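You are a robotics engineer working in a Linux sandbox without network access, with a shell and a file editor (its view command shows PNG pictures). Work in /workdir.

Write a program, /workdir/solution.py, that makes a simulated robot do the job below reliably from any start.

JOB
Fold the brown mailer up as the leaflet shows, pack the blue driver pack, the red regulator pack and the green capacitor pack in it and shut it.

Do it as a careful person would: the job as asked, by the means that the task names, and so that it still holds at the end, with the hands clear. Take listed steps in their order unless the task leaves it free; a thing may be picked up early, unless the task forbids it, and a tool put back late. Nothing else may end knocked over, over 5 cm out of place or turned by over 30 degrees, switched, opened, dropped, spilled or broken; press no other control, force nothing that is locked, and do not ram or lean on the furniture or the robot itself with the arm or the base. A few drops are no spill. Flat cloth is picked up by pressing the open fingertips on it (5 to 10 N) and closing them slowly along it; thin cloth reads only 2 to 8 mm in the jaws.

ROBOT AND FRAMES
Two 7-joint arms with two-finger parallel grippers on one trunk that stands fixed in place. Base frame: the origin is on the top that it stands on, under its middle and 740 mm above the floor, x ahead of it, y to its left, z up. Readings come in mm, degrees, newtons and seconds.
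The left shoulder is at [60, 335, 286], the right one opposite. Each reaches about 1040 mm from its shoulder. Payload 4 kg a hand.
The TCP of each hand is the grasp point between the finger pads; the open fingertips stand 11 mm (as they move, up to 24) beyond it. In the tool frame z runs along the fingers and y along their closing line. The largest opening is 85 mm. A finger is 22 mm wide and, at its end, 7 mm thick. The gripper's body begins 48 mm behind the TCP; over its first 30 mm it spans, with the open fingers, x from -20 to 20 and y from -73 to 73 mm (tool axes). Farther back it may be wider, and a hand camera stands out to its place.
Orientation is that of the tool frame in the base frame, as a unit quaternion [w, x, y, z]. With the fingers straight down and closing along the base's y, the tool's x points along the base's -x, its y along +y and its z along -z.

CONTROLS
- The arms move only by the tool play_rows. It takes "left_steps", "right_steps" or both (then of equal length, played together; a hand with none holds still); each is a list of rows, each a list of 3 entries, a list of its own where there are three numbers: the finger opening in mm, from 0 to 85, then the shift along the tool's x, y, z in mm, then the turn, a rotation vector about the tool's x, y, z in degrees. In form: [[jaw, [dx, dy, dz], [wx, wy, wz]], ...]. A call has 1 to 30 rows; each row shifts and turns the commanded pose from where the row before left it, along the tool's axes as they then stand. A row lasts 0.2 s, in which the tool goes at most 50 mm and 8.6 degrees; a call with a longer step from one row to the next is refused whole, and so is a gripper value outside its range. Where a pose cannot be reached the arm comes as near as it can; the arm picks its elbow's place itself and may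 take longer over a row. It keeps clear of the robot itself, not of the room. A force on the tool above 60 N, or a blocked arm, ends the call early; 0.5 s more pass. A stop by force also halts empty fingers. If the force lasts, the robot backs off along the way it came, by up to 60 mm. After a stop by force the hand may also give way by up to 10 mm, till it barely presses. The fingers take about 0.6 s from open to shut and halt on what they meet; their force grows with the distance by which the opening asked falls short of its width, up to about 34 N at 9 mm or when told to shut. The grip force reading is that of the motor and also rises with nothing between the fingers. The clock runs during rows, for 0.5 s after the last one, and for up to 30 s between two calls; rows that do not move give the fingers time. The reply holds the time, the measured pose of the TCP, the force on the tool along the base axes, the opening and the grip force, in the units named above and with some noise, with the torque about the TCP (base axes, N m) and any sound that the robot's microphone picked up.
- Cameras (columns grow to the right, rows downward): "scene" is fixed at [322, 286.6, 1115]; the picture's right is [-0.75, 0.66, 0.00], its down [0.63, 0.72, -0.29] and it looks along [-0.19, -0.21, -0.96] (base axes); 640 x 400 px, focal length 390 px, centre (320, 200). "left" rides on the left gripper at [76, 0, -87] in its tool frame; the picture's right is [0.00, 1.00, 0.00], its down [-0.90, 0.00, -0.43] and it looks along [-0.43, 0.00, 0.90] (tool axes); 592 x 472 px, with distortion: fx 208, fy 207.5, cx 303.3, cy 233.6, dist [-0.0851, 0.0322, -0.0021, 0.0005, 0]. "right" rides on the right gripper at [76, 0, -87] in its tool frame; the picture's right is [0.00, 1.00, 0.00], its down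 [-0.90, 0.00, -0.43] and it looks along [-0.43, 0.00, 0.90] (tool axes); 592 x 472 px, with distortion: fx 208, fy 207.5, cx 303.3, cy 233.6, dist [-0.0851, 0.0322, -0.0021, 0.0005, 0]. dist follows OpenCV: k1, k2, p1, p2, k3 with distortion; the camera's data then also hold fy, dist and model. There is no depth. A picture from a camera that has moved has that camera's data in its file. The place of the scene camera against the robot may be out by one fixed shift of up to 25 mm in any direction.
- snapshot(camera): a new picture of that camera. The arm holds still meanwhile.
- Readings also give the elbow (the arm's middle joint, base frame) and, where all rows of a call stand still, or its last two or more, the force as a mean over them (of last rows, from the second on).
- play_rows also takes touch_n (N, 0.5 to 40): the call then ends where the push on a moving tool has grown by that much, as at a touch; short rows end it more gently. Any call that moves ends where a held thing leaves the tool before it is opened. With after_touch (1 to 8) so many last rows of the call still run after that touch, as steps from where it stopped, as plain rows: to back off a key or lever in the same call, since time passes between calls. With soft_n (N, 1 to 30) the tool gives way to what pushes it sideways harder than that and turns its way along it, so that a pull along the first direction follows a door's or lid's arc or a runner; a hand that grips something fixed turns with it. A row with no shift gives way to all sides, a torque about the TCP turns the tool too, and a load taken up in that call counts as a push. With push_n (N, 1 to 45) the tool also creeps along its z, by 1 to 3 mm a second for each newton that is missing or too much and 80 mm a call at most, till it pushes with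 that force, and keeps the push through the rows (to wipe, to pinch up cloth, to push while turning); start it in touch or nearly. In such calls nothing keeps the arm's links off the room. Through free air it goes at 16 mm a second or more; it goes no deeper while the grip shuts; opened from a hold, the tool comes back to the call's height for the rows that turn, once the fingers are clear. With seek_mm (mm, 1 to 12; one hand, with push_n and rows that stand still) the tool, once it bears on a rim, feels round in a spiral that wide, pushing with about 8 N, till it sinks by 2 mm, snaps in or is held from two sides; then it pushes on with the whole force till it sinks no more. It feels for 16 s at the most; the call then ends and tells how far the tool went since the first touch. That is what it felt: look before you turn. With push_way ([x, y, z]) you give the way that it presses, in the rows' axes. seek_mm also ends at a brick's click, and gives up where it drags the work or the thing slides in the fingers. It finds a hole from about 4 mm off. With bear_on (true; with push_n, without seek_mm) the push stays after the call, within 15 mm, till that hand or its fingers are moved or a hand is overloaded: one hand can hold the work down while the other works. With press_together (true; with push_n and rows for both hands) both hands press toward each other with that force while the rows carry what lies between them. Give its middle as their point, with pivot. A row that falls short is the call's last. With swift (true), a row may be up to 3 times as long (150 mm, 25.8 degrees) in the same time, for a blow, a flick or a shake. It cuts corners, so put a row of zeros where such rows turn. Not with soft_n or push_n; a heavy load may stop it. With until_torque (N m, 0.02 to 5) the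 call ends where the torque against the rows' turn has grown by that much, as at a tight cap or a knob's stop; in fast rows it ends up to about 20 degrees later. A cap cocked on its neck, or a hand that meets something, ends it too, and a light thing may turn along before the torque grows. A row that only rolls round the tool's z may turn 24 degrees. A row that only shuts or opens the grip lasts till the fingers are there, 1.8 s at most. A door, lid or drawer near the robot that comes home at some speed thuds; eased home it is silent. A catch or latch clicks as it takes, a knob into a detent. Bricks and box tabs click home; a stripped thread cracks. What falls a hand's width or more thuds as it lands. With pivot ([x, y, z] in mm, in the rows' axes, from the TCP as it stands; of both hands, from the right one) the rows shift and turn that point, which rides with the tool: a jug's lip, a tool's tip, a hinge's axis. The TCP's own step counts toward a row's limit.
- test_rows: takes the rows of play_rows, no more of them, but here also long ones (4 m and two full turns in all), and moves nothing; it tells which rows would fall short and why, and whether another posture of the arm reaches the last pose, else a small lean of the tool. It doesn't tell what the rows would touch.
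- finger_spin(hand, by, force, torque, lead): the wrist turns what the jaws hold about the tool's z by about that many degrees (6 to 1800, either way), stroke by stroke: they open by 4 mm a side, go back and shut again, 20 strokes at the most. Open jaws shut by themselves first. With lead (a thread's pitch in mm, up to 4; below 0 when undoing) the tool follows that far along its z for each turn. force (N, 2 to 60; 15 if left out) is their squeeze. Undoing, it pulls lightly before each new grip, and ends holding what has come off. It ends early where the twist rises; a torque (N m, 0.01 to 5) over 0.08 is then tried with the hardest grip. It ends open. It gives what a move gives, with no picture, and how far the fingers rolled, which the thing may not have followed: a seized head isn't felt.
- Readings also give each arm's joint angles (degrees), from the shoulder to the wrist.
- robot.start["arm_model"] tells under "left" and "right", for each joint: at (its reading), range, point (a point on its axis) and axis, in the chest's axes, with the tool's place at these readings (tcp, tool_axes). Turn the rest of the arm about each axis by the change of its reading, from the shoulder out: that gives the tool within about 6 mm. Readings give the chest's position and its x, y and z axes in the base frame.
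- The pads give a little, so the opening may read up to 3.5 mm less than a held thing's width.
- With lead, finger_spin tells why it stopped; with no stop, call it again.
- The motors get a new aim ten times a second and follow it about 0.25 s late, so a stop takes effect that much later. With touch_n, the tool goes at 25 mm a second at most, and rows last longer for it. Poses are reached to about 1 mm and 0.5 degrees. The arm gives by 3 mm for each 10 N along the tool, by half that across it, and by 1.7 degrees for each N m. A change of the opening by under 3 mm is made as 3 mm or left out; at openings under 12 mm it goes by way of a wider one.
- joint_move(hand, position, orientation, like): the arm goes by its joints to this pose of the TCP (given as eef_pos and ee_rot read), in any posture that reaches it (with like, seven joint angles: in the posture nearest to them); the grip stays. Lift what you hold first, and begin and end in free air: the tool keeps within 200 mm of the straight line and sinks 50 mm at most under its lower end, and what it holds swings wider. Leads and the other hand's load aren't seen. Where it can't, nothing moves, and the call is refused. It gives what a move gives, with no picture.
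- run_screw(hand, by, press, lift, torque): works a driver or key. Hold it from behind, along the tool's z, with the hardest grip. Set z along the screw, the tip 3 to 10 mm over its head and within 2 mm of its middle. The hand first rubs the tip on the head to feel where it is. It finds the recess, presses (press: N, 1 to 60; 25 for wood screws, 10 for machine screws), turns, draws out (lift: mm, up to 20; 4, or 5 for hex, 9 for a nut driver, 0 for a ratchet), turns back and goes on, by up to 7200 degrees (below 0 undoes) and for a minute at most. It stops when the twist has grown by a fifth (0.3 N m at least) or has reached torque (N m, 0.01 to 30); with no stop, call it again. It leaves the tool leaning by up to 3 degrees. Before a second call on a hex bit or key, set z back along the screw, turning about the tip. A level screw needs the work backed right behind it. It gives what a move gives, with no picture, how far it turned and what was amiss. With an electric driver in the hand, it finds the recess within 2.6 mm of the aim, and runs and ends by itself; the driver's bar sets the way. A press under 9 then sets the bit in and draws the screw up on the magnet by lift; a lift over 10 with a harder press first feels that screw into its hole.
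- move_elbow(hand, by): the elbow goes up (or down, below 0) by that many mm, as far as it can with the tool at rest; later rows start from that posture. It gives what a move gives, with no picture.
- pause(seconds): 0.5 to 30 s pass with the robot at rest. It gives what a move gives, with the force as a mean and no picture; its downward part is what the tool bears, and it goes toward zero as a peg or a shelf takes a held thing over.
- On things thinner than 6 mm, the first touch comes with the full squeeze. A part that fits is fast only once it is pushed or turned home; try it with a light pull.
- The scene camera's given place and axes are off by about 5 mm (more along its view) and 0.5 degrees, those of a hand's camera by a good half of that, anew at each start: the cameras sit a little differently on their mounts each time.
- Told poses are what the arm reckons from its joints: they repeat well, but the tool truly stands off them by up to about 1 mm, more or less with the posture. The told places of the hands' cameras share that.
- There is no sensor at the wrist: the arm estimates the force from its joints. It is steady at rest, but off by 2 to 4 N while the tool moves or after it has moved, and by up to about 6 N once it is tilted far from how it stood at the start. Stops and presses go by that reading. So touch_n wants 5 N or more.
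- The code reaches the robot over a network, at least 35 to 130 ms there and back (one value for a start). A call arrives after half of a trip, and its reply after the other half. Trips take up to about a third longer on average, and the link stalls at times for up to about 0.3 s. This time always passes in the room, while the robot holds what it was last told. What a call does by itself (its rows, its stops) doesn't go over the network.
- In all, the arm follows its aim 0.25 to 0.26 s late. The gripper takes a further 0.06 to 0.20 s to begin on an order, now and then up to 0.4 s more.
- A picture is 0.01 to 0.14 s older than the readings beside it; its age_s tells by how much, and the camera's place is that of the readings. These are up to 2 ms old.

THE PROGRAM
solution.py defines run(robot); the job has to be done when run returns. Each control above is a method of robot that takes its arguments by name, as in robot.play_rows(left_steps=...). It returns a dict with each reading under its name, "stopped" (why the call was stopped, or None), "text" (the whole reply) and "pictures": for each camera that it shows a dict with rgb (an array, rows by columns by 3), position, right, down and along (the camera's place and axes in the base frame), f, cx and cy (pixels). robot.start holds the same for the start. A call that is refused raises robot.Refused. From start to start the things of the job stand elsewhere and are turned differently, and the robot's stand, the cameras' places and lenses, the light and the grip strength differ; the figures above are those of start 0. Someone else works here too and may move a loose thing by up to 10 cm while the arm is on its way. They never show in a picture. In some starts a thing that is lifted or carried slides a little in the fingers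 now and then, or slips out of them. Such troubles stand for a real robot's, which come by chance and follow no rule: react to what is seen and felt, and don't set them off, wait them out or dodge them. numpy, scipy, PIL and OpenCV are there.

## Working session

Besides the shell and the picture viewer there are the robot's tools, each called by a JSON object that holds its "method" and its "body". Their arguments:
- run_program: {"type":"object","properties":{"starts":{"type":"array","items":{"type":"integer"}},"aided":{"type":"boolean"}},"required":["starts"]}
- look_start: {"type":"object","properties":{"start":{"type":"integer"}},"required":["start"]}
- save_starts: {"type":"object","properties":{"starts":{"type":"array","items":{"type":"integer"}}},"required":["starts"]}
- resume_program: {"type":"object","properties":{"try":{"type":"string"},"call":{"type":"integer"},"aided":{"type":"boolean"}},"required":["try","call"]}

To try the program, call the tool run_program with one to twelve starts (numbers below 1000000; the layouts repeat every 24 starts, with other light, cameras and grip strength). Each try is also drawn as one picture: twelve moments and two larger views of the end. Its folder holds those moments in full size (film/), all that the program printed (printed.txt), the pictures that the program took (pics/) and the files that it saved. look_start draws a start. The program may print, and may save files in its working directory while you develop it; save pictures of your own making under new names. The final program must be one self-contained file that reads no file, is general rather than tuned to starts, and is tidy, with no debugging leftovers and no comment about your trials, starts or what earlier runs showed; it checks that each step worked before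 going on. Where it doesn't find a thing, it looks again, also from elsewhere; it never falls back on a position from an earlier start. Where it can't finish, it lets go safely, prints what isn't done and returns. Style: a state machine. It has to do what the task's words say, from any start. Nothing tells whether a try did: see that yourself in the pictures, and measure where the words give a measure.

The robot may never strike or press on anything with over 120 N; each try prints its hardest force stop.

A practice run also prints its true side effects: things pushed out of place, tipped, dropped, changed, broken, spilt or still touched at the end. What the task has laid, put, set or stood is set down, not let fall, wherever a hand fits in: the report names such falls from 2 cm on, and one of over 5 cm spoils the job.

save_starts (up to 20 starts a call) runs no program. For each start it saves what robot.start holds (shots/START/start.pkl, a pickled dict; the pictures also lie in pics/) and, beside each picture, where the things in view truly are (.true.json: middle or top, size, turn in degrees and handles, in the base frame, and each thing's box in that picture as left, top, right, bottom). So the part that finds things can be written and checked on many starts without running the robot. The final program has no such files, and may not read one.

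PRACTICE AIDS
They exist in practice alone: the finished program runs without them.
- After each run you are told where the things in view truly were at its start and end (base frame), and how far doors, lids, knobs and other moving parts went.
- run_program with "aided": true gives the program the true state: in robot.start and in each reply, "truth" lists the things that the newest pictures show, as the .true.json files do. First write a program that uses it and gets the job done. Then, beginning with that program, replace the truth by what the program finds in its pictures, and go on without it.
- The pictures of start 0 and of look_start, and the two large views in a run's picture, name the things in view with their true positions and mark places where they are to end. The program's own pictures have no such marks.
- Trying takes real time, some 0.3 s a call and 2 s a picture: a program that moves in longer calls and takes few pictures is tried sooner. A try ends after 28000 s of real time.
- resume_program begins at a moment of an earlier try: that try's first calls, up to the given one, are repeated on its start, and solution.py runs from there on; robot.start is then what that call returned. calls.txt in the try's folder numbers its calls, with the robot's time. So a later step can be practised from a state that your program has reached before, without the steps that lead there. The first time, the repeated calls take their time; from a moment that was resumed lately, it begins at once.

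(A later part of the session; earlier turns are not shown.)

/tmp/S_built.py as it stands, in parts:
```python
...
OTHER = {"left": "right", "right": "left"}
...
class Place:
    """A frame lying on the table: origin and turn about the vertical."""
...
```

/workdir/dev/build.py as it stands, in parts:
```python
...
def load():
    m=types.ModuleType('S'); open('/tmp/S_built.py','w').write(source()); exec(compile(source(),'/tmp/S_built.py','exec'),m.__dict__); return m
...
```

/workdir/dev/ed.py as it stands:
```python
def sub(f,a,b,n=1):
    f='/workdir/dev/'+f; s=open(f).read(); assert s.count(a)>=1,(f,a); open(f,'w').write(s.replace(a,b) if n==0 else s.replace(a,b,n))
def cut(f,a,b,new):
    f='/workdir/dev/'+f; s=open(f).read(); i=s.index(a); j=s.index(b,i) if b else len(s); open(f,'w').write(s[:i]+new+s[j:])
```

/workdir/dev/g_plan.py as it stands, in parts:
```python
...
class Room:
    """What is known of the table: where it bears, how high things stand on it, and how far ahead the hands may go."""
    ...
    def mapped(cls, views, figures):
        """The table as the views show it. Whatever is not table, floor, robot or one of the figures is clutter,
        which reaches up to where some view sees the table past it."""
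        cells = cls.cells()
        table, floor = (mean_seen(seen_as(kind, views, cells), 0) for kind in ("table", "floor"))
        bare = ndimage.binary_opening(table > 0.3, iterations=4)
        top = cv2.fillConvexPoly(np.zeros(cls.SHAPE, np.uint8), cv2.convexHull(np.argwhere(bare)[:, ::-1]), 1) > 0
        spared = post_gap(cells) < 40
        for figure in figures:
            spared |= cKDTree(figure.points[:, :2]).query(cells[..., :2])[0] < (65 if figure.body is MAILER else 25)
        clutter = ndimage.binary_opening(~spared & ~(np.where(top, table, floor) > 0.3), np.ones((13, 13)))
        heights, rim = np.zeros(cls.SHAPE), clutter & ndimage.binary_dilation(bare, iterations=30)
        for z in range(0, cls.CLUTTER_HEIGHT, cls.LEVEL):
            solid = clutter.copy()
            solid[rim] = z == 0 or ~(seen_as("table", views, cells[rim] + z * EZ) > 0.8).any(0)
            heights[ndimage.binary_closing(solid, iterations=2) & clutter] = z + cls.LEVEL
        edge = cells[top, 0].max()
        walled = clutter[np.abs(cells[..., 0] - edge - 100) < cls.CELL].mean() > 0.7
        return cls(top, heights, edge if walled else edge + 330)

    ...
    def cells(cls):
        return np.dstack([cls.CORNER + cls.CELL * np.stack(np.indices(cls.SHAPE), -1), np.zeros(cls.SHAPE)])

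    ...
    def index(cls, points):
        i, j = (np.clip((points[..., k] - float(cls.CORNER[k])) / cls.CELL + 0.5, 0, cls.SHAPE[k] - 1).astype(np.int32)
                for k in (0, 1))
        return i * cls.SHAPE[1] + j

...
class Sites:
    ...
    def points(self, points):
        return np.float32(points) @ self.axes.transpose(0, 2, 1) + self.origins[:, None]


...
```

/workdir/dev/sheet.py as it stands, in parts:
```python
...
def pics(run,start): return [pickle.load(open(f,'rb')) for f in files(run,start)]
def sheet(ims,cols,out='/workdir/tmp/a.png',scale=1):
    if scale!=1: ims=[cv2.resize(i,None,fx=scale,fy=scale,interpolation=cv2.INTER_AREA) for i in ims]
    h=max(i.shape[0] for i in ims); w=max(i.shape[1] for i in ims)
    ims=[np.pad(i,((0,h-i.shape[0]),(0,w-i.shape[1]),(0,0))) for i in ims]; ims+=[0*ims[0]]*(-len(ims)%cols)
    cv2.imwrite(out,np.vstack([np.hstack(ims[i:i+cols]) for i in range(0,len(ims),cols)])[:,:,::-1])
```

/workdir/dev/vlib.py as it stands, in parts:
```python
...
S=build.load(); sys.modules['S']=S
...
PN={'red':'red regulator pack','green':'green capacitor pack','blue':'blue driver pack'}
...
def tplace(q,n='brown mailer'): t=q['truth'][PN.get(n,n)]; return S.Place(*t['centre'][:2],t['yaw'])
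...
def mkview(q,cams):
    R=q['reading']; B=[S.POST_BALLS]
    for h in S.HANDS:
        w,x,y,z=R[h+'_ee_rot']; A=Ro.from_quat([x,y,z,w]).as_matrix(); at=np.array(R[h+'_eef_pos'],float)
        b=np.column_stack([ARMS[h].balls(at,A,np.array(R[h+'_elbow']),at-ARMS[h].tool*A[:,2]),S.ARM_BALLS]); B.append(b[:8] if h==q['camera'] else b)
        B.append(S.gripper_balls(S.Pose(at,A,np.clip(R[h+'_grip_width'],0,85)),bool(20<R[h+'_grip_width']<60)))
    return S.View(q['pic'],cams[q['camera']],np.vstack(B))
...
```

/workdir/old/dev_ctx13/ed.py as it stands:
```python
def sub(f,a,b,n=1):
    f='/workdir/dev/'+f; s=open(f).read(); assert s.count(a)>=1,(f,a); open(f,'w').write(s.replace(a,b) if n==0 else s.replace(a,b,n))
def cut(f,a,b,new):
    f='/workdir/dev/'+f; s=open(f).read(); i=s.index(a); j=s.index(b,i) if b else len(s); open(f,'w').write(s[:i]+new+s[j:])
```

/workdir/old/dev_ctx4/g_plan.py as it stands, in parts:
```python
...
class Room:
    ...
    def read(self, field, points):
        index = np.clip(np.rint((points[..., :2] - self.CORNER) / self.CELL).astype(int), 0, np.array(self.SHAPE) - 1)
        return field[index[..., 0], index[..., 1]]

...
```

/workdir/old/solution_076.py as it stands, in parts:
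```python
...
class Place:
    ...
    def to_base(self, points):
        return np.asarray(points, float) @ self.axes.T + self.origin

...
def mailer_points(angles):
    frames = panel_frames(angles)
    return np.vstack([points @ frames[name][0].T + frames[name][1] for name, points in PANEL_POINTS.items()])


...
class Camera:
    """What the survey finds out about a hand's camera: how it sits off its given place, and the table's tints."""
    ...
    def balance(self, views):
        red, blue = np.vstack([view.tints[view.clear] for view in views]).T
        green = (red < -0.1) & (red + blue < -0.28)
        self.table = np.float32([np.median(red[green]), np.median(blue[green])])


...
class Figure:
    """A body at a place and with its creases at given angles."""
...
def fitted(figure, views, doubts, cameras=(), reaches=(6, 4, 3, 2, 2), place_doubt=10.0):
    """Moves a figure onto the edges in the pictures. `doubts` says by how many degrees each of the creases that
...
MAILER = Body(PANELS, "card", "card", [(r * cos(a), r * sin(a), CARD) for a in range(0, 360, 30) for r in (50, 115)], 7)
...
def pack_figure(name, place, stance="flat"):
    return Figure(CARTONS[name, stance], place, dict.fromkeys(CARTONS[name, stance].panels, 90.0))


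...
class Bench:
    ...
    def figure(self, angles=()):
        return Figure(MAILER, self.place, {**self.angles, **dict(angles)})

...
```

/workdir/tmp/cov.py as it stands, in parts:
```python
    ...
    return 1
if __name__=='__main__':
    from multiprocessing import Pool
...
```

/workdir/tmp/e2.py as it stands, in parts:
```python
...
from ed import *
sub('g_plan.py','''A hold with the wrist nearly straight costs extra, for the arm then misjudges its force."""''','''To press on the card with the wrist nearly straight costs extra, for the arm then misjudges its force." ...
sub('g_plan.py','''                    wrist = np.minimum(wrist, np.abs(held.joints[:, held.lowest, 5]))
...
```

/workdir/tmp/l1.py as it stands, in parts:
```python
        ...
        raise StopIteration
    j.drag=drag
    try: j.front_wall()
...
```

```bash
cd /workdir && sed -i "s/    j.drag=drag/    j.drag=drag; j.state='front'/" tmp/l1.py && dev/py tmp/l1.py
```

```text
1 card ['42', '37', '32', '27', '23', '19', '14', '10', '6', '3', '-1', '1', '-2', '-5', '-3', '-1']
   map ['61', '55', '50', '46', '41', '36', '36', '31', '26', '22', '20', '20', '18', '15', '15', '15']
   yaw ['133,-48,-87', '152,-67,-80', '171,-86,-73', '190,-104,-66', '208,-123,-59', '227,-142,-52'] {'left': array([-119.,  132.]), 'right': array([124., 132.])}
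    left ['116', '114', '113', '112', '112', '112', '112', '112', '112', '113', '114', '115', '117', '119', '121', '123']
    right ['230', '226', '221', '217', '213', '210', '206', '203', '200', '197', '195', '193', '191', '189', '187', '186']
25 card ['44', '39', '34', '29', '25', '21', '17', '13', '9', '5', '2', '-0', '0', '-3', '-4', '-1']
   map ['65', '60', '55', '50', '46', '41', '36', '31', '26', '26', '25', '20', '20', '18', '18', '15']
   yaw ['133,-49,-87', '152,-68,-80', '171,-87,-73', '190,-105,-66', '208,-124,-59', '227,-143,-52'] {'left': array([-119.,  132.]), 'right': array([124., 132.])}
    left ['116', '114', '113', '112', '111', '111', '111', '111', '112', '113', '114', '115', '116', '118', '120', '122']
    right ['232', '227', '223', '219', '215', '211', '208', '204', '201', '199', '196', '194', '192', '190', '189', '187']
49 card ['42', '36', '31', '27', '22', '18', '14', '10', '6', '2', '-1', '0', '-3', '-6', '-3', '-1']
   map ['61', '55', '50', '46', '41', '36', '36', '31', '26', '22', '20', '20', '15', '15', '15', '15']
   yaw ['134,-48,-87', '152,-66,-80', '171,-85,-73', '190,-104,-66', '209,-123,-59', '227,-141,-52'] {'left': array([-119.,  132.]), 'right': array([124., 132.])}
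    left ['115', '114', '113', '112', '112', '111', '111', '111', '112', '113', '114', '115', '116', '118', '120', '122']
    right ['230', '225', '221', '217', '213', '209', '206', '202', '200', '197', '194', '192', '190', '188', '187', '185']
73 card ['44', '38', '33', '29', '24', '20', '15', '11', '7', '4', '0', '1', '-1', '-4', '-2', '-0']
   map ['66', '60', '55', '50', '46', '41', '36', '31', '26', '25', '25', '20', '18', '15', '15', '15']
   yaw ['132,-48,-87', '151,-67,-80', '169,-86,-73', '188,-104,-66', '207,-123,-59', '226,-142,-52'] {'left': array([-119.,  132.]), 'right': array([124., 132.])}
    left ['117', '115', '114', '113', '113', '112', '112', '113', '113', '114', '115', '116', '117', '119', '121', '123']
    right ['232', '227', '223', '219', '215', '211', '208', '204', '201', '199', '196', '194', '192', '190', '188', '187']
```

```bash
cd /workdir && cat dev/troom.py; cat dev/tsurvey.py | head -40; cat dev/vlib.py | head -60; for d in runs/*; do n=$(ls $d/pic_* 2>/dev/null | wc -l); [ $n -gt 16 ] && echo -n "${d##*/}:$n "; done
```

```text
from vlib import *
from tinspect import cams_of
import rooms
ims=[]
for st in (0,1,2,4,8,16,21,22):
    P=pics('044',st)[:16]; cams=cams_of(st); V=[mkview(q,cams) for q in P]; t0=time.time()
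    F=[S.Figure(S.MAILER,tplace(P[-1]),{})]+[S.pack_figure(n,tplace(P[-1],n)) for n in PN]
    R=S.Room.mapped(V,F); H=rooms.room(S,st); print(st,R.far,H.far,time.time()-t0)
    pickle.dump(R.__dict__,open(f'/workdir/tmp/room{st}.pkl','wb'))
    h=(R.clear==0).sum(0)/20; im=np.dstack([h,(R.support>0)*0.4,(h>0)*(1-h)]); 
    im=np.uint8(np.clip(im,0,1)*255)[::-1,::-1].copy()
    cv2.putText(im,str(st),(5,18),0,0.6,(255,255,255),2)
    ims.append(im)
sheet(ims,2,scale=1.2)
from vlib import *
def one(st):
    P=pics('044',st)[:16]; t0=time.time()
    cams={h:S.Camera() for h in S.HANDS}; V=[mkview(q,cams) for q in P]
    for c in cams.values(): c.balance([v for v in V if v.camera is c])
    cells=S.Room.cells()[::3,::3].reshape(-1,3)
    f=S.located(S.Figure(S.MAILER,S.Place(0,0,0),{}),V,cells,range(0,360,6)); t1=time.time()
    d0=diff(f.place,tplace(P[-1])); s0=f.score(V)
    f=S.fitted(f,V,{},list(cams.values()),reaches=(4,3,2,2,1.5))
    m=np.concatenate([e.misses(f)[e.strength>.5] for e in [S.Edges(f,v,2) for v in V]])
    out=f'{st} {d0} {diff(f.place,tplace(P[-1]))} {s0:.0f}>{f.score(V):.0f} sup{np.array(f.support(V))*[100,1]} bias {np.median(m):.2f} sd {m.std():.2f} t{t1-t0:.1f},{time.time()-t1:.1f}\n   '+' '.join(np.array2string(c.mount,precision=2) for c in cams.values())+'\n  '
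    cells=S.Room.cells()[::2,::2].reshape(-1,3); cells=cells[(np.abs(cells[:,1])<850)&(cells[:,0]>-100)&(cells[:,0]<600)]
    for n in PN:
        t1=time.time(); g=S.located(S.pack_figure(n,S.Place(0,0,0)),V,cells,range(0,180,12))
        out+=f' {n} {diff(g.place,tplace(P[-1],n),180)} sup{np.array(g.support(V))*[100,1]} t{time.time()-t1:.1f}'
    print(out,flush=True)
    pickle.dump({h:(c.mount,c.table) for h,c in cams.items()},open(f'/workdir/tmp/cam{st}.pkl','wb'))
    if st==8: sheet([draw(f,v) for v in V[8:14]],3,scale=0.85)
from multiprocessing import Pool
Pool(2).map(one,[int(a) for a in sys.argv[1:]] or (0,1,2,4,8,16,21,22),1)
# offline helpers for the vision (dev only)
import os,sys; os.environ['OMP_NUM_THREADS']=os.environ['OPENBLAS_NUM_THREADS']='1'
from sheet import *
import build,time
from scipy.spatial.transform import Rotation as Ro
cv2.setNumThreads(1)
S=build.load(); sys.modules['S']=S
np.set_printoptions(precision=1,suppress=True,linewidth=200)
PN={'red':'red regulator pack','green':'green capacitor pack','blue':'blue driver pack'}
TN={'front wall':'front','back wall':'back','lid':'lid','tuck flap':'flap'}
for w,s in(('left',-1),('right',1)):
    for a,b in(('front ear','front ear'),('back ear','back ear'),('outer wall','outer'),('wall top','top'),('inner wall','inner'),('lid wing','wing')): TN[w+' '+a]=(b,s)
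def short(k): return {'front':'F','back':'B','lid':'L','flap':'T'}[k] if isinstance(k,str) else ''.join(w[0] for w in k[0].split())+'+-'[k[1]<0]
def tplace(q,n='brown mailer'): t=q['truth'][PN.get(n,n)]; return S.Place(*t['centre'][:2],t['yaw'])
def tangles(q): return {v:q['truth'].get('brown mailer '+k,{'now':0})['now'] for k,v in TN.items()}
ST=pickle.load(open('/workdir/shots/0/start.pkl','rb')); ARMS={h:S.Arm(h,ST) for h in S.HANDS}
def mkview(q,cams):
    R=q['reading']; B=[S.POST_BALLS]
    for h in S.HANDS:
        w,x,y,z=R[h+'_ee_rot']; A=Ro.from_quat([x,y,z,w]).as_matrix(); at=np.array(R[h+'_eef_pos'],float)
        b=np.column_stack([ARMS[h].balls(at,A,np.array(R[h+'_elbow']),at-ARMS[h].tool*A[:,2]),S.ARM_BALLS]); B.append(b[:8] if h==q['camera'] else b)
        B.append(S.gripper_balls(S.Pose(at,A,np.clip(R[h+'_grip_width'],0,85)),bool(20<R[h+'_grip_width']<60)))
    return S.View(q['pic'],cams[q['camera']],np.vstack(B))
def diff(p,t,sym=360): return np.array([p.x-t.x,p.y-t.y,(p.yaw-t.yaw+sym/2)%sym-sym/2])
def draw(fig,v,scale=3,half=110,reach=2):
    e=S.Edges(fig,v,reach); im=v.images['rgb'].copy(); im[~v.clear]*=0.5; im=cv2.resize(np.uint8(im),None,fx=scale,fy=scale,interpolation=cv2.INTER_CUBIC)
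    for p,s,o in zip(v.project(fig.points[e.index]+e.rim),e.strength,e.outline):
        cv2.circle(im,tuple(np.int32((p+.5)*scale)),1,((0,255,0) if o else (0,255,255)) if s>0.3 else ((255,0,0) if o else (255,0,255)),-1)
    u,w=np.int32(np.clip(v.project(fig.points).mean(0),half,(592-half,472-half))*scale); h=half*scale
    return im[w-h:w+h,u-h:u+h]
import glob
def bench(run,t):
    fs=glob.glob('/workdir/runs/%s/state_*.pkl'%run); f=min(fs,key=lambda f:abs(float(f.split('_')[-1][:-4])-t))
    d=pickle.load(open(f,'rb'))[0]; j=S.Job.__new__(S.Job); j.__dict__.update(d)
    if 'room' not in d: j.room=pickle.load(open('/workdir/runs/%s/room.pkl'%run,'rb'))
    return j
035_start11:20 035_start17:20 042_start11:25 044_start0:39 044_start16:43 044_start2:17 044_start21:19 044_start22:36 044_start4:23 044_start8:77 047_start8:34 049_start100:22 049_start103:20 049_start97:32 049_start98:30 050_start121:20 050_start122:99 050_start123:157 050_start125:170 050_start126:165 050_start127:67 050_start129:121 050_start130:47 050_start136:114 050_start142:91 055_start144:165 055_start145:108 055_start147:72 055_start148:53 055_start149:94 055_start150:71 055_start151:70 055_start166:111 056_start168:78 056_start169:138 056_start170:101 056_start172:76 056_start173:71 056_start176:73 056_start177:70 056_start190:91 061_start169:61 062_start169:24 063_start178:101 063_start179:74 063_start180:75 063_start181:80 063_start182:75 063_start183:75 063_start184:32 063_start185:78 071_start229:73 071_start232:88 071_start234:74 071_start237:74 071_start240:88 071_start241:83 071_start242:89 071_start244:84 072_start238:103 072_start243:83 072_start244:80 072_start245:74 072_start246:18 072_start247:73 072_start248:82 072_start249:76 
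```

```bash
cd /workdir && cat > tmp/e4.py <<'E'
import sys; sys.path.insert(0,'/workdir/dev')
from ed import *
sub('g_plan.py','''            spared |= cKDTree(figure.points[:, :2]).query(cells[..., :2])[0] < (65 if figure.body is MAILER else 25)
''','''            spared |= ndimage.binary_fill_holes(cKDTree(figure.points[:, :2]).query(cells[..., :2])[0] < 25)
''')
E
python3 tmp/e4.py; cat > tmp/troom2.py <<'E'
import sys; sys.path.insert(0,'/workdir/dev')
from vlib import *
import types
O=types.ModuleType('O'); exec(open('/workdir/old/solution_076.py').read().replace('figure.body is MAILER else 25','len(figure.points)>500 else 25'),O.__dict__)
def one(r):
    run,st=r.split('_start'); st=int(st)
    P=pics(run,st)[:16]; cams={h:S.Camera() for h in S.HANDS}; V=[mkview(q,cams) for q in P]
    for c in cams.values(): c.balance([v for v in V if v.camera is c])
    b=S.fitted(S.Figure(S.MAILER,tplace(P[-1]),{}),V,{},list(cams.values()),reaches=(4,3,2,2,1.5))
    F=[b]+[S.pack_figure(n,tplace(P[-1],n)) for n in PN]
    R,Q=S.Room.mapped(V,F),O.Room.mapped(V,F)
    pickle.dump(R.__dict__,open(f'/workdir/tmp/newroom{st%24}.pkl','wb'))
    a,o=R.clear[0]==0,Q.clear[0]==0; pts=b.place.to_base(S.mailer_points({})); ix=S.Room.index(pts)
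    print(r,st%24,len(b.points),'added',(a&~o).sum(),'lost',(o&~a).sum(),'gap new/old',R.clear.take(ix).min(),Q.clear.take(ix).min(),R.far,Q.far,flush=True)
    im=np.dstack([a*1.0,(R.support>0)*0.3+0.3*o,o*1.0]); im.reshape(-1,3)[ix]=(1,1,0)
    im=np.uint8(np.clip(im,0,1)*255)[::-1,::-1][25:205,70:370].copy(); cv2.putText(im,str(st%24),(5,18),0,0.6,(255,255,255),2)
    return im
if __name__=='__main__':
    from multiprocessing import Pool
    sheet(Pool(2).map(one,sys.argv[1:],1),4,scale=1.0)
E
time dev/py tmp/troom2.py 071_start240 071_start241 071_start242 072_start243 072_start244 072_start245 072_start246 072_start247 072_start248 072_start249 063_start178 063_start179 063_start180 063_start181 063_start182 063_start183 071_start232 063_start185 071_start234 071_start237 072_start238 056_start169 056_start170 056_start172
```

```text
071_start241 1 869 added 8 lost 0 gap new/old 55 63 640.0 640.0
071_start240 0 869 added 0 lost 0 gap new/old 71 71 645.0 645.0
072_start243 3 869 added 74 lost 0 gap new/old 30 65 745.0 745.0
071_start242 2 869 added 115 lost 0 gap new/old 30 64 640.0 640.0
072_start245 5 869 added 0 lost 0 gap new/old 125 125 790.0 790.0
072_start244 4 869 added 34 lost 0 gap new/old 50 64 640.0 640.0
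072_start246 6 869 added 0 lost 0 gap new/old 105 105 740.0 740.0
072_start247 7 869 added 0 lost 0 gap new/old 77 77 740.0 740.0
072_start248 8 869 added 0 lost 0 gap new/old 83 83 690.0 690.0
072_start249 9 869 added 264 lost 0 gap new/old 22 61 740.0 740.0
063_start178 10 869 added 296 lost 0 gap new/old 25 63 695.0 695.0
063_start179 11 869 added 0 lost 0 gap new/old 78 78 790.0 790.0
063_start180 12 869 added 0 lost 0 gap new/old 115 115 740.0 740.0
063_start181 13 869 added 0 lost 0 gap new/old 71 71 740.0 740.0
063_start182 14 869 added 65 lost 0 gap new/old 35 64 740.0 740.0
063_start183 15 869 added 0 lost 0 gap new/old 77 77 790.0 790.0
071_start232 16 869 added 0 lost 0 gap new/old 116 116 690.0 690.0
063_start185 17 869 added 12 lost 0 gap new/old 50 62 790.0 790.0
071_start234 18 869 added 166 lost 0 gap new/old 25 65 790.0 790.0
071_start237 21 869 added 195 lost 0 gap new/old 25 63 790.0 790.0
072_start238 22 869 added 3 lost 0 gap new/old 58 63 645.0 645.0
056_start169 1 869 added 18 lost 0 gap new/old 55 65 640.0 640.0
056_start170 2 869 added 111 lost 0 gap new/old 30 65 640.0 640.0
056_start172 4 869 added 32 lost 0 gap new/old 46 63 640.0 640.0
real	0m47.618s
user	0m54.374s
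sys	0m6.139s
```

View /workdir/tmp/a.png

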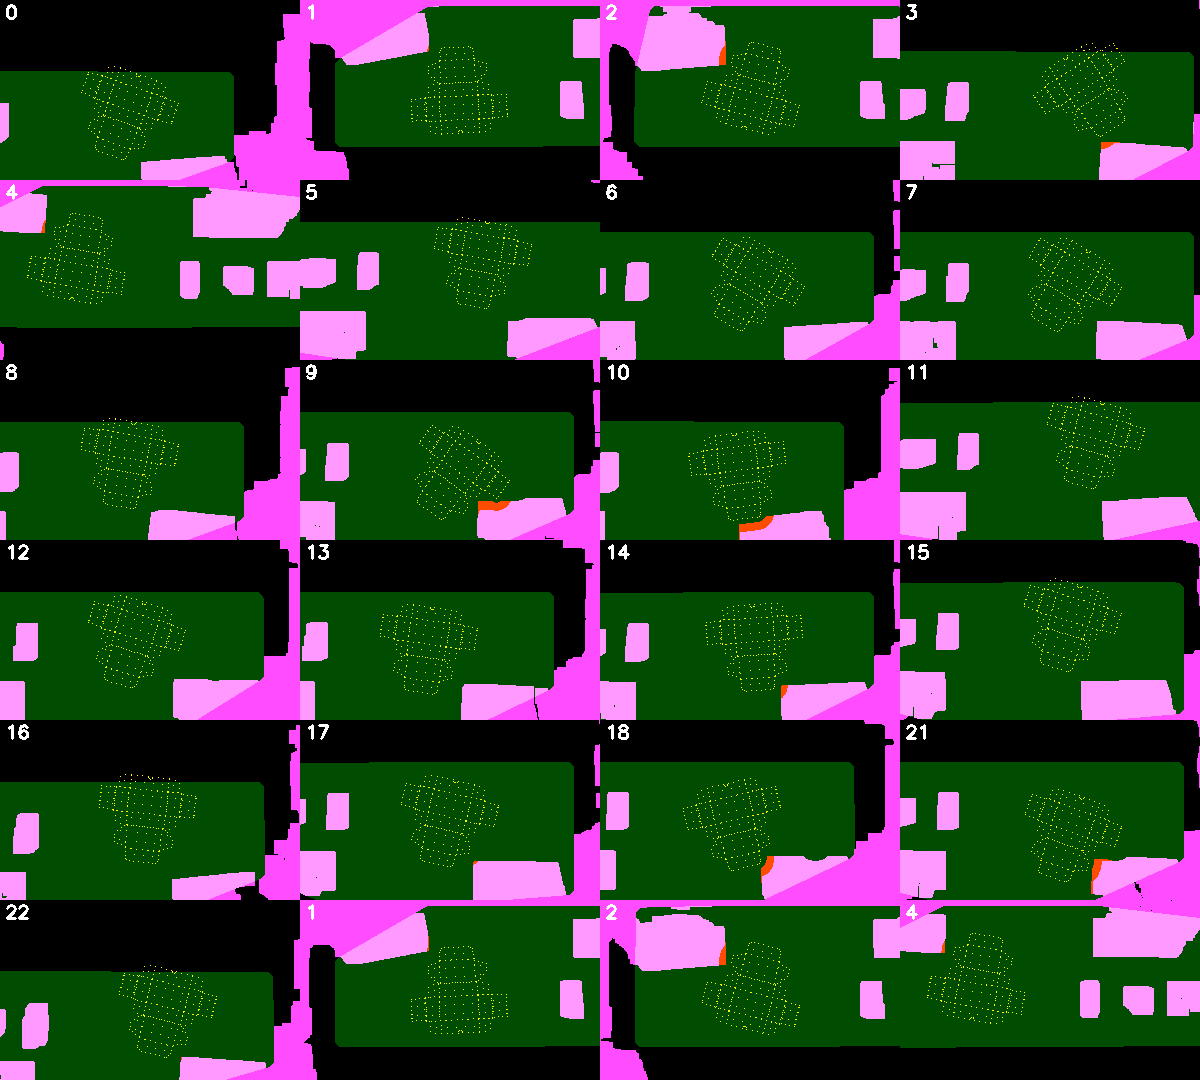

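```bash
cd /workdir && cat > tmp/e5.py <<'E'
import sys; sys.path.insert(0,'/workdir/dev')
from ed import *
sub('g_plan.py','''        clutter = ndimage.binary_opening(~spared & ~(np.where(top, table, floor) > 0.3), np.ones((13, 13)))
''','''        covered = ~spared & ~(np.where(top, table, floor) > 0.3)
        clutter = ndimage.binary_dilation(ndimage.binary_opening(covered, np.ones((13, 13))), iterations=3, mask=covered)
''')
E
python3 tmp/e5.py; dev/py tmp/troom2.py 071_start240 071_start241 071_start242 072_start243 072_start244 072_start245 072_start246 072_start247 072_start248 072_start249 063_start178 063_start179 063_start180 063_start181 063_start182 063_start183 071_start232 063_start185 071_start234 071_start237 072_start238 056_start169 056_start170 056_start172 | sort -k2 -n | cut -d' ' -f2,4-; mkdir -p tmp/oldrooms; mv tmp/room*.pkl tmp/oldrooms/; for f in tmp/newroom*.pkl; do cp $f ${f/newroom/room}; done; dev/py tmp/l1.py | grep card; (timeout 500 dev/py dev/mock.py 0 1 2 3 4 5 6 7 8 9 10 11 12 13 14 15 16 17 18 19 20 21 22 23) 2>&1 | sort -n > tmp/mock_rooms.txt; cut -c1-130 tmp/mock_rooms.txt; grep "TROUBLE\|SLACK" tmp/mock_rooms.txt
```

```text
0 added 426 lost 0 gap new/old 71 71 645.0 645.0
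1 added 518 lost 0 gap new/old 46 65 640.0 640.0
1 added 337 lost 0 gap new/old 46 63 640.0 640.0
2 added 715 lost 0 gap new/old 25 65 640.0 640.0
2 added 601 lost 0 gap new/old 25 64 640.0 640.0
3 added 803 lost 0 gap new/old 26 65 745.0 745.0
4 added 748 lost 0 gap new/old 46 63 640.0 640.0
4 added 903 lost 0 gap new/old 50 64 640.0 640.0
5 added 753 lost 0 gap new/old 122 125 790.0 790.0
6 added 673 lost 0 gap new/old 105 105 740.0 740.0
7 added 652 lost 0 gap new/old 76 77 740.0 740.0
8 added 564 lost 0 gap new/old 82 83 690.0 690.0
9 added 978 lost 0 gap new/old 22 61 740.0 740.0
10 added 859 lost 0 gap new/old 25 63 695.0 695.0
11 added 636 lost 0 gap new/old 78 78 790.0 790.0
12 added 579 lost 0 gap new/old 114 115 740.0 740.0
13 added 769 lost 0 gap new/old 71 71 740.0 740.0
14 added 743 lost 0 gap new/old 30 64 740.0 740.0
15 added 753 lost 0 gap new/old 77 77 790.0 790.0
16 added 940 lost 0 gap new/old 113 116 690.0 690.0
17 added 880 lost 0 gap new/old 50 62 790.0 790.0
18 added 873 lost 0 gap new/old 25 65 790.0 790.0
21 added 1127 lost 0 gap new/old 25 63 790.0 790.0
22 added 652 lost 0 gap new/old 58 63 645.0 645.0
1 card ['42', '40', '38', '36', '35', '34', '33', '33', '33', '33', '33', '33', '33', '33', '33', '34']
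25 card ['44', '43', '42', '42', '42', '42', '43', '43', '44', '45', '46', '47', '48', '50', '36', '23']
49 card ['42', '39', '38', '36', '35', '34', '33', '33', '32', '32', '32', '32', '32', '33', '33', '34']
73 card ['44', '41', '39', '38', '37', '36', '36', '36', '36', '36', '36', '36', '37', '37', '37', '38']
 0 t=958 calls=283 cpu=13 mem=216 J[g>0,540] fr:r11 ba:l1*1(200,97,-34) ea:l0*1(219,120,40) ea:r0*1(220,-62,159) si:r1*1(258,38,10
 1 t=1015 calls=305 cpu=29 mem=360 [b>180,480]J[r>0,-570] fr:r9*1(313,-168,3) ba:l1*1(315,-268,3) ea:l0*1(355,-289,79) ea:l1*1(391
 2 t=1005 calls=311 cpu=28 mem=378 J[b>90,480][g>240,420] fr:r6*1(331,-247,1) ba:r2*2(251,-85,-142) ea:r0*1(233,-125,143) ea:l0*1(
 3 t=808 calls=250 cpu=16 mem=360  fr:l3 ba:r5*1(301,-74,-178) ea:r1*1(301,-112,152) ea:l0*1(342,-113,77) si:l1 si:r0*1(340,-114,9
 4 t=939 calls=286 cpu=27 mem=402  fr:l3*1(356,267,-159)J[r>0,-600] ba:r6*1(381,303,172) ea:r0*1(380,262,90) ea:l0*1(376,62,81) si
 5 t=858 calls=257 cpu=23 mem=360  fr:r0 ba:l1*1(356,-169,4) ea:r0*1(334,-168,-41) ea:l2*1(376,-272,-87) si:r0*1(333,-232,-64) si:
 6 t=859 calls=267 cpu=19 mem=360 J[r>360,480] fr:r3 ba:l1*1(318,-40,-7) ea:r1*1(316,-41,-44) ea:r1*1(312,-1,112) si:r0 si:l0*1(31
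 7 t=834 calls=252 cpu=16 mem=402  fr:r3 ba:l1*1(313,-12,-17) ea:r1*1(290,-13,-40) ea:r1*1(329,-38,109) si:r0 si:l0*1(325,-37,85) 
 8 t=906 calls=277 cpu=17 mem=402 J[b>90,540] fr:r6 ba:l1*1(236,59,-32) ea:l0*1(257,79,19) ea:r0*1(317,219,94) si:r1*1(315,94,94) 
 9 t=826 calls=255 cpu=19 mem=360  fr:r3 ba:l1*1(323,-56,-4) ea:r1*1(302,-56,-43) ea:r0*1(341,6,106) si:r0 si:l0*1(341,1,90) pa:l1
10 t=892 calls=274 cpu=16 mem=402 [b>180,-420][g>270,-330] fr:l5 ba:l1*1(257,21,-10) ea:l0*1(255,79,19) ea:r1*1(291,-62,110) si:r0
11 t=896 calls=270 cpu=20 mem=360  fr:r0 ba:l1*1(360,-249,-1) ea:r0*1(358,-232,-53) ea:l0*1(357,-293,-54) si:r0*1(318,-233,-62) si
12 t=795 calls=254 cpu=21 mem=402  fr:r6 ba:l1*1(324,25,-8) ea:l0*1(305,84,29) ea:r0*1(344,104,103) si:r1 si:l0*1(343,102,87) pa:l
13 t=817 calls=258 cpu=19 mem=360  fr:r9 ba:l1*1(270,19,-9) ea:l0*1(253,80,23) ea:r0*1(335,98,106) si:r1 si:l0*1(336,98,84) pa:l0 
14 t=873 calls=269 cpu=19 mem=402 J[g>150,-510] fr:l3 ba:l1*1(325,-46,-4) ea:r1*1(288,-26,-42) ea:r0*1(309,-24,114) si:r0 si:l0*1(
15 t=842 calls=262 cpu=24 mem=374  fr:r3 ba:l1*1(367,-155,-0) ea:r0*1(364,-138,-45) ea:r0*1(263,-98,119) si:r0*1(265,-99,127) si:l
16 t=863 calls=263 cpu=18 mem=402 [g>210,-480] fr:l0 ba:r5*1(264,-28,-148) ea:l0*1(264,8,-139) ea:l1*1(283,88,64) si:l0 si:r1*1(30
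17 t=837 calls=253 cpu=26 mem=378  fr:r6 ba:r5*1(308,2,-178) ea:l1*1(310,4,-149) ea:r1*1(370,-40,-65) si:r0 si:r1*1(367,-40,87) pa
18 t=801 calls=254 cpu=18 mem=402  fr:l8 ba:l1*1(271,31,-10) ea:l0*1(271,71,19) ea:r0*1(350,171,103) si:r1*1(370,171,102) si:l0*1(
19 t=805 calls=253 cpu=17 mem=378  fr:r11 ba:l1*1(280,17,-5) ea:l0*1(259,79,17) ea:r0*1(338,76,106) si:r1 si:l0*1(337,73,84) pa:l0
20 t=857 calls=267 cpu=15 mem=402 J[g>60,-480] fr:r5 ba:r5*1(269,-32,-164) ea:r1*1(266,-109,157) ea:l1*1(281,68,67) si:l0 si:r1*1(
21 t=858 calls=264 cpu=25 mem=402  fr:r2 ba:l1*1(351,-113,3) ea:r0*1(353,-113,-43) ea:l1*1(374,-112,-86) si:r0*1(355,-154,-65) si:
22 t=960 calls=296 cpu=14 mem=378 [b>180,270][g>150,-570] fr:r2 ba:r5*1(199,-112,-148) ea:r1*1(215,-95,144) ea:l0*1(217,65,24) si:
23 t=841 calls=256 cpu=20 mem=378  fr:l9 ba:l1*1(292,-15,-4) ea:l0*1(272,64,18) ea:r0*1(332,267,92) si:r1 si:l0*1(313,268,83) pa:l
```

View /workdir/tmp/a.png

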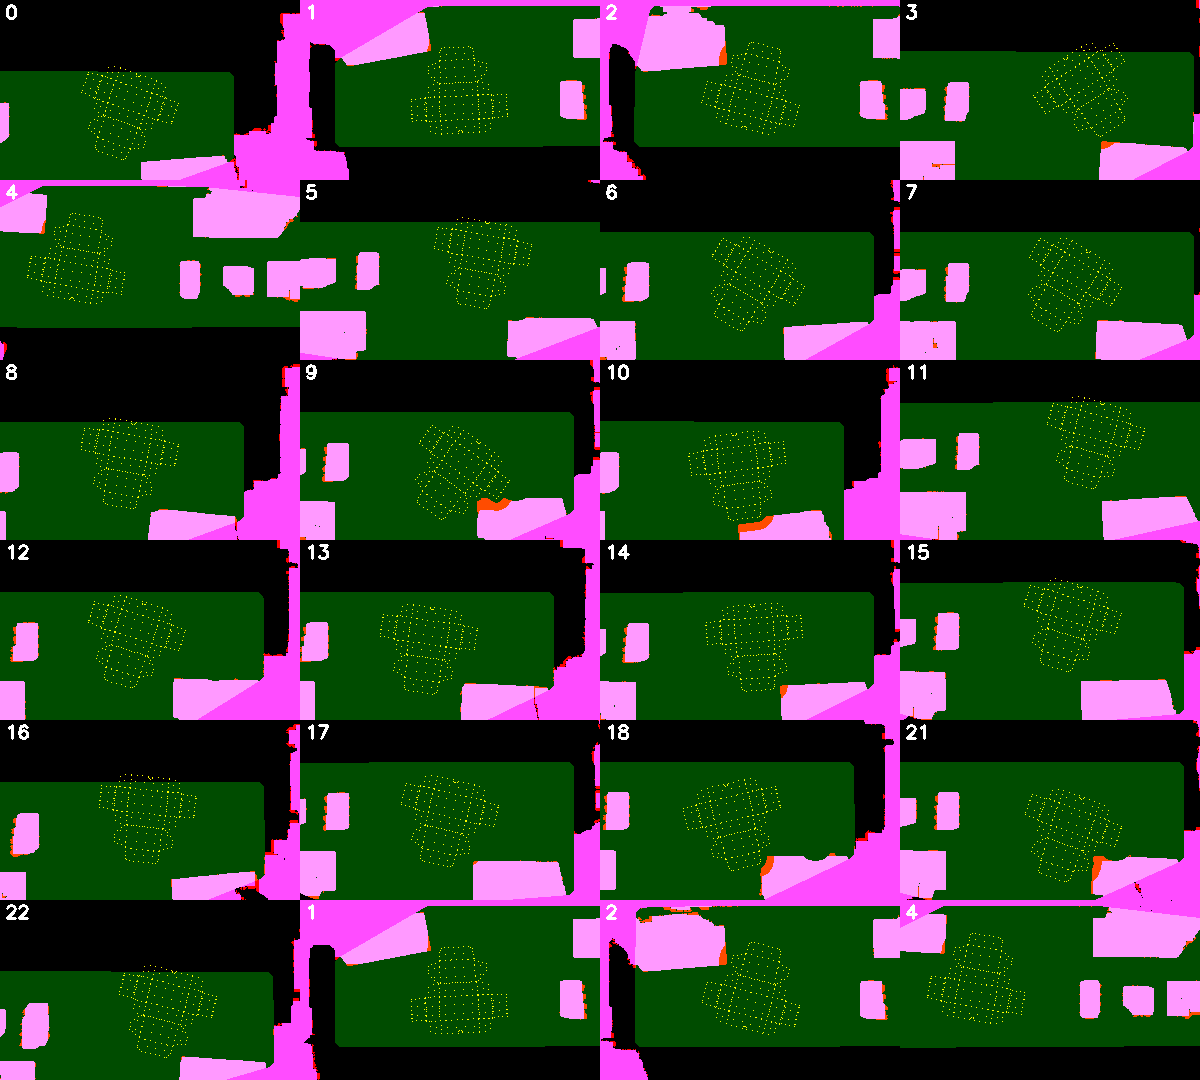

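```bash
cd /workdir && cat dev/lg.sh; grep -n -m1 -A22 "== front_wall" runs/071_start240/log.txt | cut -c1-220; sed -n 1,200p dev/run.py | grep -n "def play_rows" -A22
```

```text
#!/bin/bash
# usage: lg.sh RUN_startN [from-time] ; compact log
d=$(ls -d /workdir/runs/$1*|tail -1); grep -v "stopped.*as much as was asked" $d/log.txt | awk -v t0=${2:-0} -v t1=${3:-99999} '/^ *[0-9.]+ /{t=$1+0} t>=t0 && t<=t1' | sed -E 's/ (fe|be|o)[+-]=90(\+0)?//g; s/ tab\[[^]]*\]//g; s/; the commanded pose.*//; s/ [tiw][+-]=1( |$)/ /g; s/ deg\)/)/g' | cut -c1-${W:-170}
11:168.0 == front_wall  |185,98,2 y71 t0| F=90 fe-=-25 fe+=-25
12-   plan 1s: ('way 1 by left', [(['right'], '(206.0, 97.9, -34.3 deg)')], [])
13-   inspect 2 views 2s (+0.5 +0.1 +0.5) sup0.95/527 B=70+0 L=-20+1
14-270.5 == back_wall  |208,95,2 y-35 t0| F=90 B=70 L=-20 T=1 fe-=-25 t-=1 w-=1 fe+=-25
15-   plan 1s: ('way 0 by left', [(['right'], '(208.5, 115.1, 40.5 deg)')], [])
16-   far elbow 359 joint_move left [-102.  293.  673.] sw 2
17-   far elbow 361 play_rows left [-101.  293.  673.] sw 1
18-   inspect 2 views 1s (+0.5 -0.3 +0.3) sup0.98/467 fe+=90+0 be+=85-0
19-362.9 == ears  |208,112,2 y40 t0| F=88 B=65 L=-19 T=1 fe-=-25 t-=1 i-=1 w-=1 fe+=90 be+=85
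20-   plan 1s: ('way 0 by right', [(['right'], '(208.5, -68.3, -207.2 deg)')], [])
21-   far elbow 466 joint_move right [-107. -383.  669.] sw -1
22-   far elbow 469 play_rows right [-106. -383.  669.] sw -1
23-   inspect 2 views 1s (+1.2 -0.2 -0.2) sup0.94/410 fe-=89-0 be-=86+0
24-469.3 == ears  |211,-69,2 y153 t0| F=88 B=63 L=-20 T=1 fe-=89 be-=86 t-=1 i-=1 w-=1 fe+=90 be+=85
25-   plan 0s: ('way 1 by right', [(['right'], '(232.2, -89.2, -229.7 deg)')], ['blue', 'blue'])
26-   plan 0s: ('way 0 by left', [(['right'], '(212.2, 110.8, -177.2 deg)')], [])
27-   confirm 482 (+1.2 -0.2 -0.2) > (+2.5 +0.3 -0.2) 
28-   pick 517 blue left awk 0 w 40.0 (+1.8 +0.1 +0.4) > (-0.6 +0.3 +0.5) w39.2
29-   stopped 536: stopped in row 21 (left hand): the force on the tool changed by as much as was asked; the commanded pose now lies on the row's line, as far along as t
30-   plan 0s: ('way 1 by right', [(['right'], '(232.2, -89.2, -229.7 deg)')], [])
31-   >>611 heard: click, click
32-   far elbow 632 joint_move right [ -98. -349.  676.] sw -1
33-   far elbow 635 play_rows right [ -96. -348.  676.] sw -1
```

```bash
cd /workdir && sed -n 1,200p dev/run.py | head -90; ls runs/071_start240 | grep -v "^pic_\|^state_"; grep -rl "wrist_force\|F\[" runs/0[56]*/log.txt 2>/dev/null | head; ls runs/075_start249 runs/060*
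```

```text
# dev wrapper: logging, truth eyes, pickled states (dev only)
import sys,os,glob,pickle,time,re,traceback,types; sys.path.insert(0,'/workdir/dev')
import numpy as np, build, rooms
S=build.load(); sys.modules['S']=S
np.set_printoptions(precision=0,suppress=True,linewidth=200)
S.Place.__repr__=lambda s:f"({s.x:.1f}, {s.y:.1f}, {s.yaw:.1f} deg)"
LOG=None
def log(*a):
    global LOG
    if LOG is None: LOG=open('log.txt','w')
    print(*a,file=LOG); LOG.flush()
TN={'front wall':'front','back wall':'back','lid':'lid','tuck flap':'flap'}
for w,s in(('left',-1),('right',1)):
    for a,b in(('front ear','front ear'),('back ear','back ear'),('outer wall','outer'),('wall top','top'),('inner wall','inner'),('lid wing','wing')): TN[w+' '+a]=(b,s)
def short(k): return {'front':'F','back':'B','lid':'L','flap':'T'}[k] if isinstance(k,str) else ''.join(w[0] for w in k[0].split())+'+-'[k[1]<0]
PN={'red':'red regulator pack','green':'green capacitor pack','blue':'blue driver pack'}
def swivel(R,h):
    w,x,y,z=R[h+'_ee_rot']; A=S.Rotation.from_quat([x,y,z,w]).as_matrix()
    sh=np.array([60,330*S.SIDE[h],286.]); w=np.array(R[h+'_eef_pos'])-309*A[:,2]; e=np.array(R[h+'_elbow'])
    a=S.unit(w-sh); l=S.unit([-a[1],a[0],0]); u=np.cross(a,l); return S.bearing((e-sh)@l,(e-sh)@u)
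class Spy:
    def __init__(s,robot):
        s.r=robot; s.tag=None; s.start=robot.start; s.Refused=robot.Refused; s.truth={}; s.fresh=set(); s.t=robot.start['t']; s.job=None; s.last={}; s.verbose=0; s.n=0; s.rep=robot.start; s.note(robot.start)
    def note(s,rep):
        s.fresh=set(); s.t=rep.get('t',s.t); s.rep={**s.rep,**rep}
        for t in rep.get('truth',[]) or []:
            if isinstance(t,dict): s.truth[t['name']]=t; s.fresh.add(t['name'])
        for l in rep.get('text','').split('\n'):
            if any(w in l for w in('sound','heard','short','click','leant')): log('   >>%.0f'%s.t,l[:160])
        if rep.get('stopped'): log('   stopped %.0f:'%s.t,rep['stopped'][:150])
    def box(s): t=s.truth['brown mailer']; return S.Place(t['centre'][0],t['centre'][1],t['yaw'])
    def pack(s,n): t=s.truth[PN[n]]; return S.Place(t['centre'][0],t['centre'][1],t['yaw'])
    def angles(s,fresh=False): return {v:s.truth['brown mailer '+k]['now'] for k,v in TN.items() if 'brown mailer '+k in (s.fresh if fresh else s.truth)}
    def st(s,tag,hands=True):
        if 'brown mailer' not in s.truth: log('%5.1f %s'%(s.t,tag)); return
        m=s.truth['brown mailer']; f=s.job.place if s.job and s.job.place else s.box(); R=s.rep
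        hs=' '.join('%s%s F%s g%.0f'%(h[0].upper(),f.from_base(R[h+'_eef_pos']),np.array(R[h+'_wrist_force'])@f.axes,R[h+'_grip_width']) for h in S.HANDS if R[h+'_eef_pos'][2]<300) if hands else ''
        hs=re.sub(r'\s+',' ',hs.replace('.','')).replace('[ ','[')
        A=s.angles(); ch={k:v for k,v in A.items() if abs(v-getattr(s,'last',{}).get(k,0))>0.6 or not hands and abs(v)>0.6}; s.last={**getattr(s,'last',{}),**ch}
        log('%5.1f %s'%(s.t,tag),hs,'|%s%d,%d,%d y%d t%d|'%('' if 'brown mailer' in s.fresh else '?',*m['centre'],m['yaw'],m['tilt']),' '.join('%s=%.0f'%(short(k),v) for k,v in ch.items()),*['tab%s'%np.array2string(S.on_panel(A,('inner',d),d*240,30)[::2],precision=1) for d in(1,-1) if A.get(('inner',d),0)>70 and any(k[1]==d and k[0] in('outer','top','inner') for k in ch)])
    def __getattr__(s,name):
        fn=getattr(s.__dict__['r'],name)
        def call(**k):
            try: rep=fn(**k)
            except s.Refused as e: log('   refused',name,str(e)[:200]); raise
            if name=='test_rows':
                if 'every row' not in rep['text']: log('   test',np.array(s.rep[list(k)[0][:-6]+'_joint angles']),rep['text'][:200])
                return rep
            before=s.rep; s.note(rep)
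            if name=='move_elbow': log('   elbow %.0f %s by %.0f sw %.0f>%.0f'%(s.t,k['hand'],k['by'],swivel(before,k['hand']),swivel(s.rep,k['hand'])),np.array(s.rep[k['hand']+'_elbow']),'tcp %.1f'%np.linalg.norm(np.array(before[k['hand']+'_eef_pos'])-s.rep[k['hand']+'_eef_pos']))
            if name in('play_rows','joint_move'):
                for h in S.HANDS:
                    e=s.rep[h+'_elbow']
                    if (h+'_steps' in k or k.get('hand')==h) and (e[2]<400 or abs(e[1])>620 or e[0]<-90): log('   far elbow %.0f'%s.t,name,h,np.array(e),'sw %.0f'%swivel(s.rep,h))
            if name=='snapshot':
                s.n+=1; pic=rep['pictures'][k['camera']]; j=s.job
                pickle.dump(dict(pic=pic,camera=k['camera'],truth=dict(s.truth),fresh=set(s.fresh),t=s.t,tag=s.tag,belief=j and j.place and ((j.place.x,j.place.y,j.place.yaw),dict(j.angles)),cams=j and {h:(c.mount,c.table) for h,c in j.cameras.items()},reading={a:b for a,b in s.rep.items() if a.startswith(('left','right'))}),open('pic_%06.1f_%s.pkl'%(s.t,k['camera']),'wb'))
            elif (s.verbose or 'push_n' in k) and name!='joint_move': s.st(name[:4])
            return rep
        return call
def dplace(p,t,sym=360): return '(%+.1f %+.1f %+.1f)'%(p.x-t.x,p.y-t.y,(p.yaw-t.yaw+sym/2)%sym-sym/2)
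class TruthJob(S.Job):
    # the real job, logging its beliefs against the truth
    def inspect(s):
        spy=s.hands.robot; spy.tag=('inspect',s.outcomes); hope=s.outcomes[0]; t=time.process_time(); V=super().inspect()
        if 'brown mailer' in spy.truth:
            T=spy.angles(); log('   inspect %d views %.0fs'%(len(V),time.process_time()-t),dplace(s.place,spy.box()),'sup%.2f/%d'%s.figure().support(V),' '.join('%s=%.0f%+.0f'%(short(k),T[k],s.angles[k]-T[k]) for k in T if k in hope or abs(s.angles[k]-T[k])>3),*[n+dplace(p,spy.pack(n),180) for n,p in s.loose.items() if PN[n] in spy.fresh and np.linalg.norm(p.origin-spy.pack(n).origin)>5])
        else: log('   inspect %d views'%len(V),s.place,'sup%.2f/%d'%s.figure().support(V),' '.join('%s=%.0f'%(short(k),s.angles[k]) for k in hope))
        return V
    def confirm(s,hand):
        spy=s.hands.robot; spy.tag='see'; p=s.place
        try: super().confirm(hand)
        finally:
            if 'brown mailer' in spy.truth:
                e=np.linalg.norm(s.place.origin-spy.box().origin)
                if e>2.5 or abs(S.wrap(s.place.yaw-spy.box().yaw))>1.5 or s.place is p: log('   confirm %.0f'%spy.t,dplace(p,spy.box()),'>',dplace(s.place,spy.box()),'kept'*(s.place is p))
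    def pick(s,hand,g):
        spy=s.hands.robot; spy.tag=('pack',g.name); p=s.loose[g.name]
        try: super().pick(hand,g)
        finally: log('   pick %.0f'%spy.t,g.name,hand,'awk',g.awkwardness,'w',g.width,*([dplace(p,spy.pack(g.name),180),'>',dplace(s.loose[g.name],spy.pack(g.name),180)] if PN[g.name] in spy.truth else []),'w%.1f'%s.hands.width(hand))
    def see_packed(s,name,V):
        spy=s.hands.robot; r=super().see_packed(name,V); t=spy.truth.get(PN[name])
        log('   packed',name,r,*([s.place.from_base(t['centre']),'y%.0f'%S.wrap(t['yaw']-s.place.yaw),'t',t.get('tilt')] if t else [])); return r
    def flap_is_in(s,h):
        spy=s.hands.robot; spy.tag='tuck'; r=super().flap_is_in(h); spy.st('   tuck %s'%r); return r
    def survey(s):
        spy=s.hands.robot; spy.tag='survey'; r=super().survey()
        if 'brown mailer' in spy.truth: log('   survey',dplace(s.place,spy.box()),*[n+dplace(p,spy.pack(n),180) for n,p in s.loose.items() if PN[n] in spy.truth],'far',s.room.far)
        return r
S.print=lambda *a:(log('!!',*a),print(*a))
calls.txt
film
film.png
log.txt
pics
printed.txt
room.pkl
solution.py
runs/050_start122/log.txt
runs/050_start127/log.txt
runs/050_start130/log.txt
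runs/050_start136/log.txt
runs/051_start126/log.txt
runs/052_start126/log.txt
runs/053_start126/log.txt
runs/054_start127/log.txt
runs/055_start144/log.txt
runs/055_start145/log.txt
runs/060_start170:
calls.txt
film
film.png
log.txt
printed.txt
solution.py

runs/075_start249:
calls.txt
film
film.png
log.txt
printed.txt
solution.py
```

```bash
cd /workdir && cat > tmp/hf.py <<'E'
import sys,glob,pickle,numpy as np; sys.path.insert(0,'/workdir/dev')
import run
S=run.S
for d in sorted(glob.glob('/workdir/runs/06[3]_*')+glob.glob('/workdir/runs/07[12]_*')):
    for f in sorted(glob.glob(d+'/pic_*'))[16:45]:
        q=pickle.load(open(f,'rb')); R=q['reading']
        if q['tag']!='see' or not q['belief'] or q['belief'][1]['front']>5: continue
        h=S.OTHER[q['camera']]
        if R[h+'_eef_pos'][2]<40:
            P=S.Place(*q['belief'][0]); F=np.array(R[h+'_wrist_force'])@P.axes
            w,x,y,z=R[h+'_ee_rot']; A=S.Rotation.from_quat([x,y,z,w]).as_matrix()
            if np.linalg.norm(F)>15: print(d[-12:],h[0],F,'|F|=%.0f'%np.linalg.norm(F),'lean',-A[:,2]@P.axes*57,'j6 %.0f'%R[h+'_joint angles'][5], 'at',np.array(R[h+'_eef_pos']))
E
dev/py tmp/hf.py
```

```text
063_start178 r [-4. 11. 29.] |F|=31 lean [12. -0. 56.] j6 49 at [135.  84.  26.]
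063_start179 l [ 2.  6. 20.] |F|=21 lean [11. 11. 55.] j6 23 at [ 303. -200.   28.]
063_start180 l [ 4. 15. 35.] |F|=38 lean [-10.  10.  55.] j6 25 at [191.  54.  27.]
063_start181 r [-3. 10. 25.] |F|=27 lean [-13.  -0.  55.] j6 6 at [169.  87.  26.]
063_start182 r [-4. 11. 35.] |F|=37 lean [25. -1. 51.] j6 58 at [178.   2.  28.]
063_start183 l [ 3. 10. 25.] |F|=27 lean [11. 10. 55.] j6 9 at [288. -80.  27.]
063_start185 l [ 6. 12. 32.] |F|=35 lean [-10.  10.  55.] j6 32 at [198. -16.  27.]
071_start229 l [ 0. 15. 42.] |F|=45 lean [-24.  -1.  52.] j6 46 at [162.  79.  29.]
071_start232 r [-5. 10. 29.] |F|=31 lean [10. 10. 55.] j6 41 at [222.  40.  27.]
071_start234 r [-4. 14. 34.] |F|=37 lean [-10.  10.  55.] j6 4 at [189.  54.  27.]
071_start237 l [ 4. 11. 33.] |F|=35 lean [11. 11. 55.] j6 5 at [134. -82.  28.]
071_start240 r [-6.  7. 27.] |F|=28 lean [-14.  -0.  55.] j6 6 at [137.  91.  26.]
071_start241 l [-3.  9. 23.] |F|=25 lean [-10.  11.  55.] j6 18 at [ 279. -130.   28.]
071_start242 l [-0.  7. 22.] |F|=23 lean [-24.  -1.  52.] j6 46 at [ 347. -111.   29.]
071_start244 r [ 6.  9. 24.] |F|=27 lean [25.  0. 51.] j6 26 at [333. 216.  29.]
072_start238 l [ 4. 16. 38.] |F|=41 lean [11. 11. 55.] j6 -1 at [155. -58.  28.]
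072_start243 r [ 5. 15. 42.] |F|=45 lean [25. -1. 51.] j6 34 at [ 229. -149.   28.]
072_start244 r [ 2.  7. 23.] |F|=24 lean [24.  0. 52.] j6 27 at [336. 219.  29.]
072_start245 l [ 5. 11. 25.] |F|=27 lean [10. 10. 55.] j6 22 at [ 302. -138.   27.]
072_start247 l [ 4. 11. 28.] |F|=30 lean [10. 10. 55.] j6 4 at [184. -87.  27.]
072_start248 l [ 2. 12. 37.] |F|=39 lean [-10.  10.  55.] j6 20 at [190.  82.  27.]
072_start249 l [ 1. 11. 32.] |F|=33 lean [10. 10. 55.] j6 -4 at [143. -30.  27.]
```

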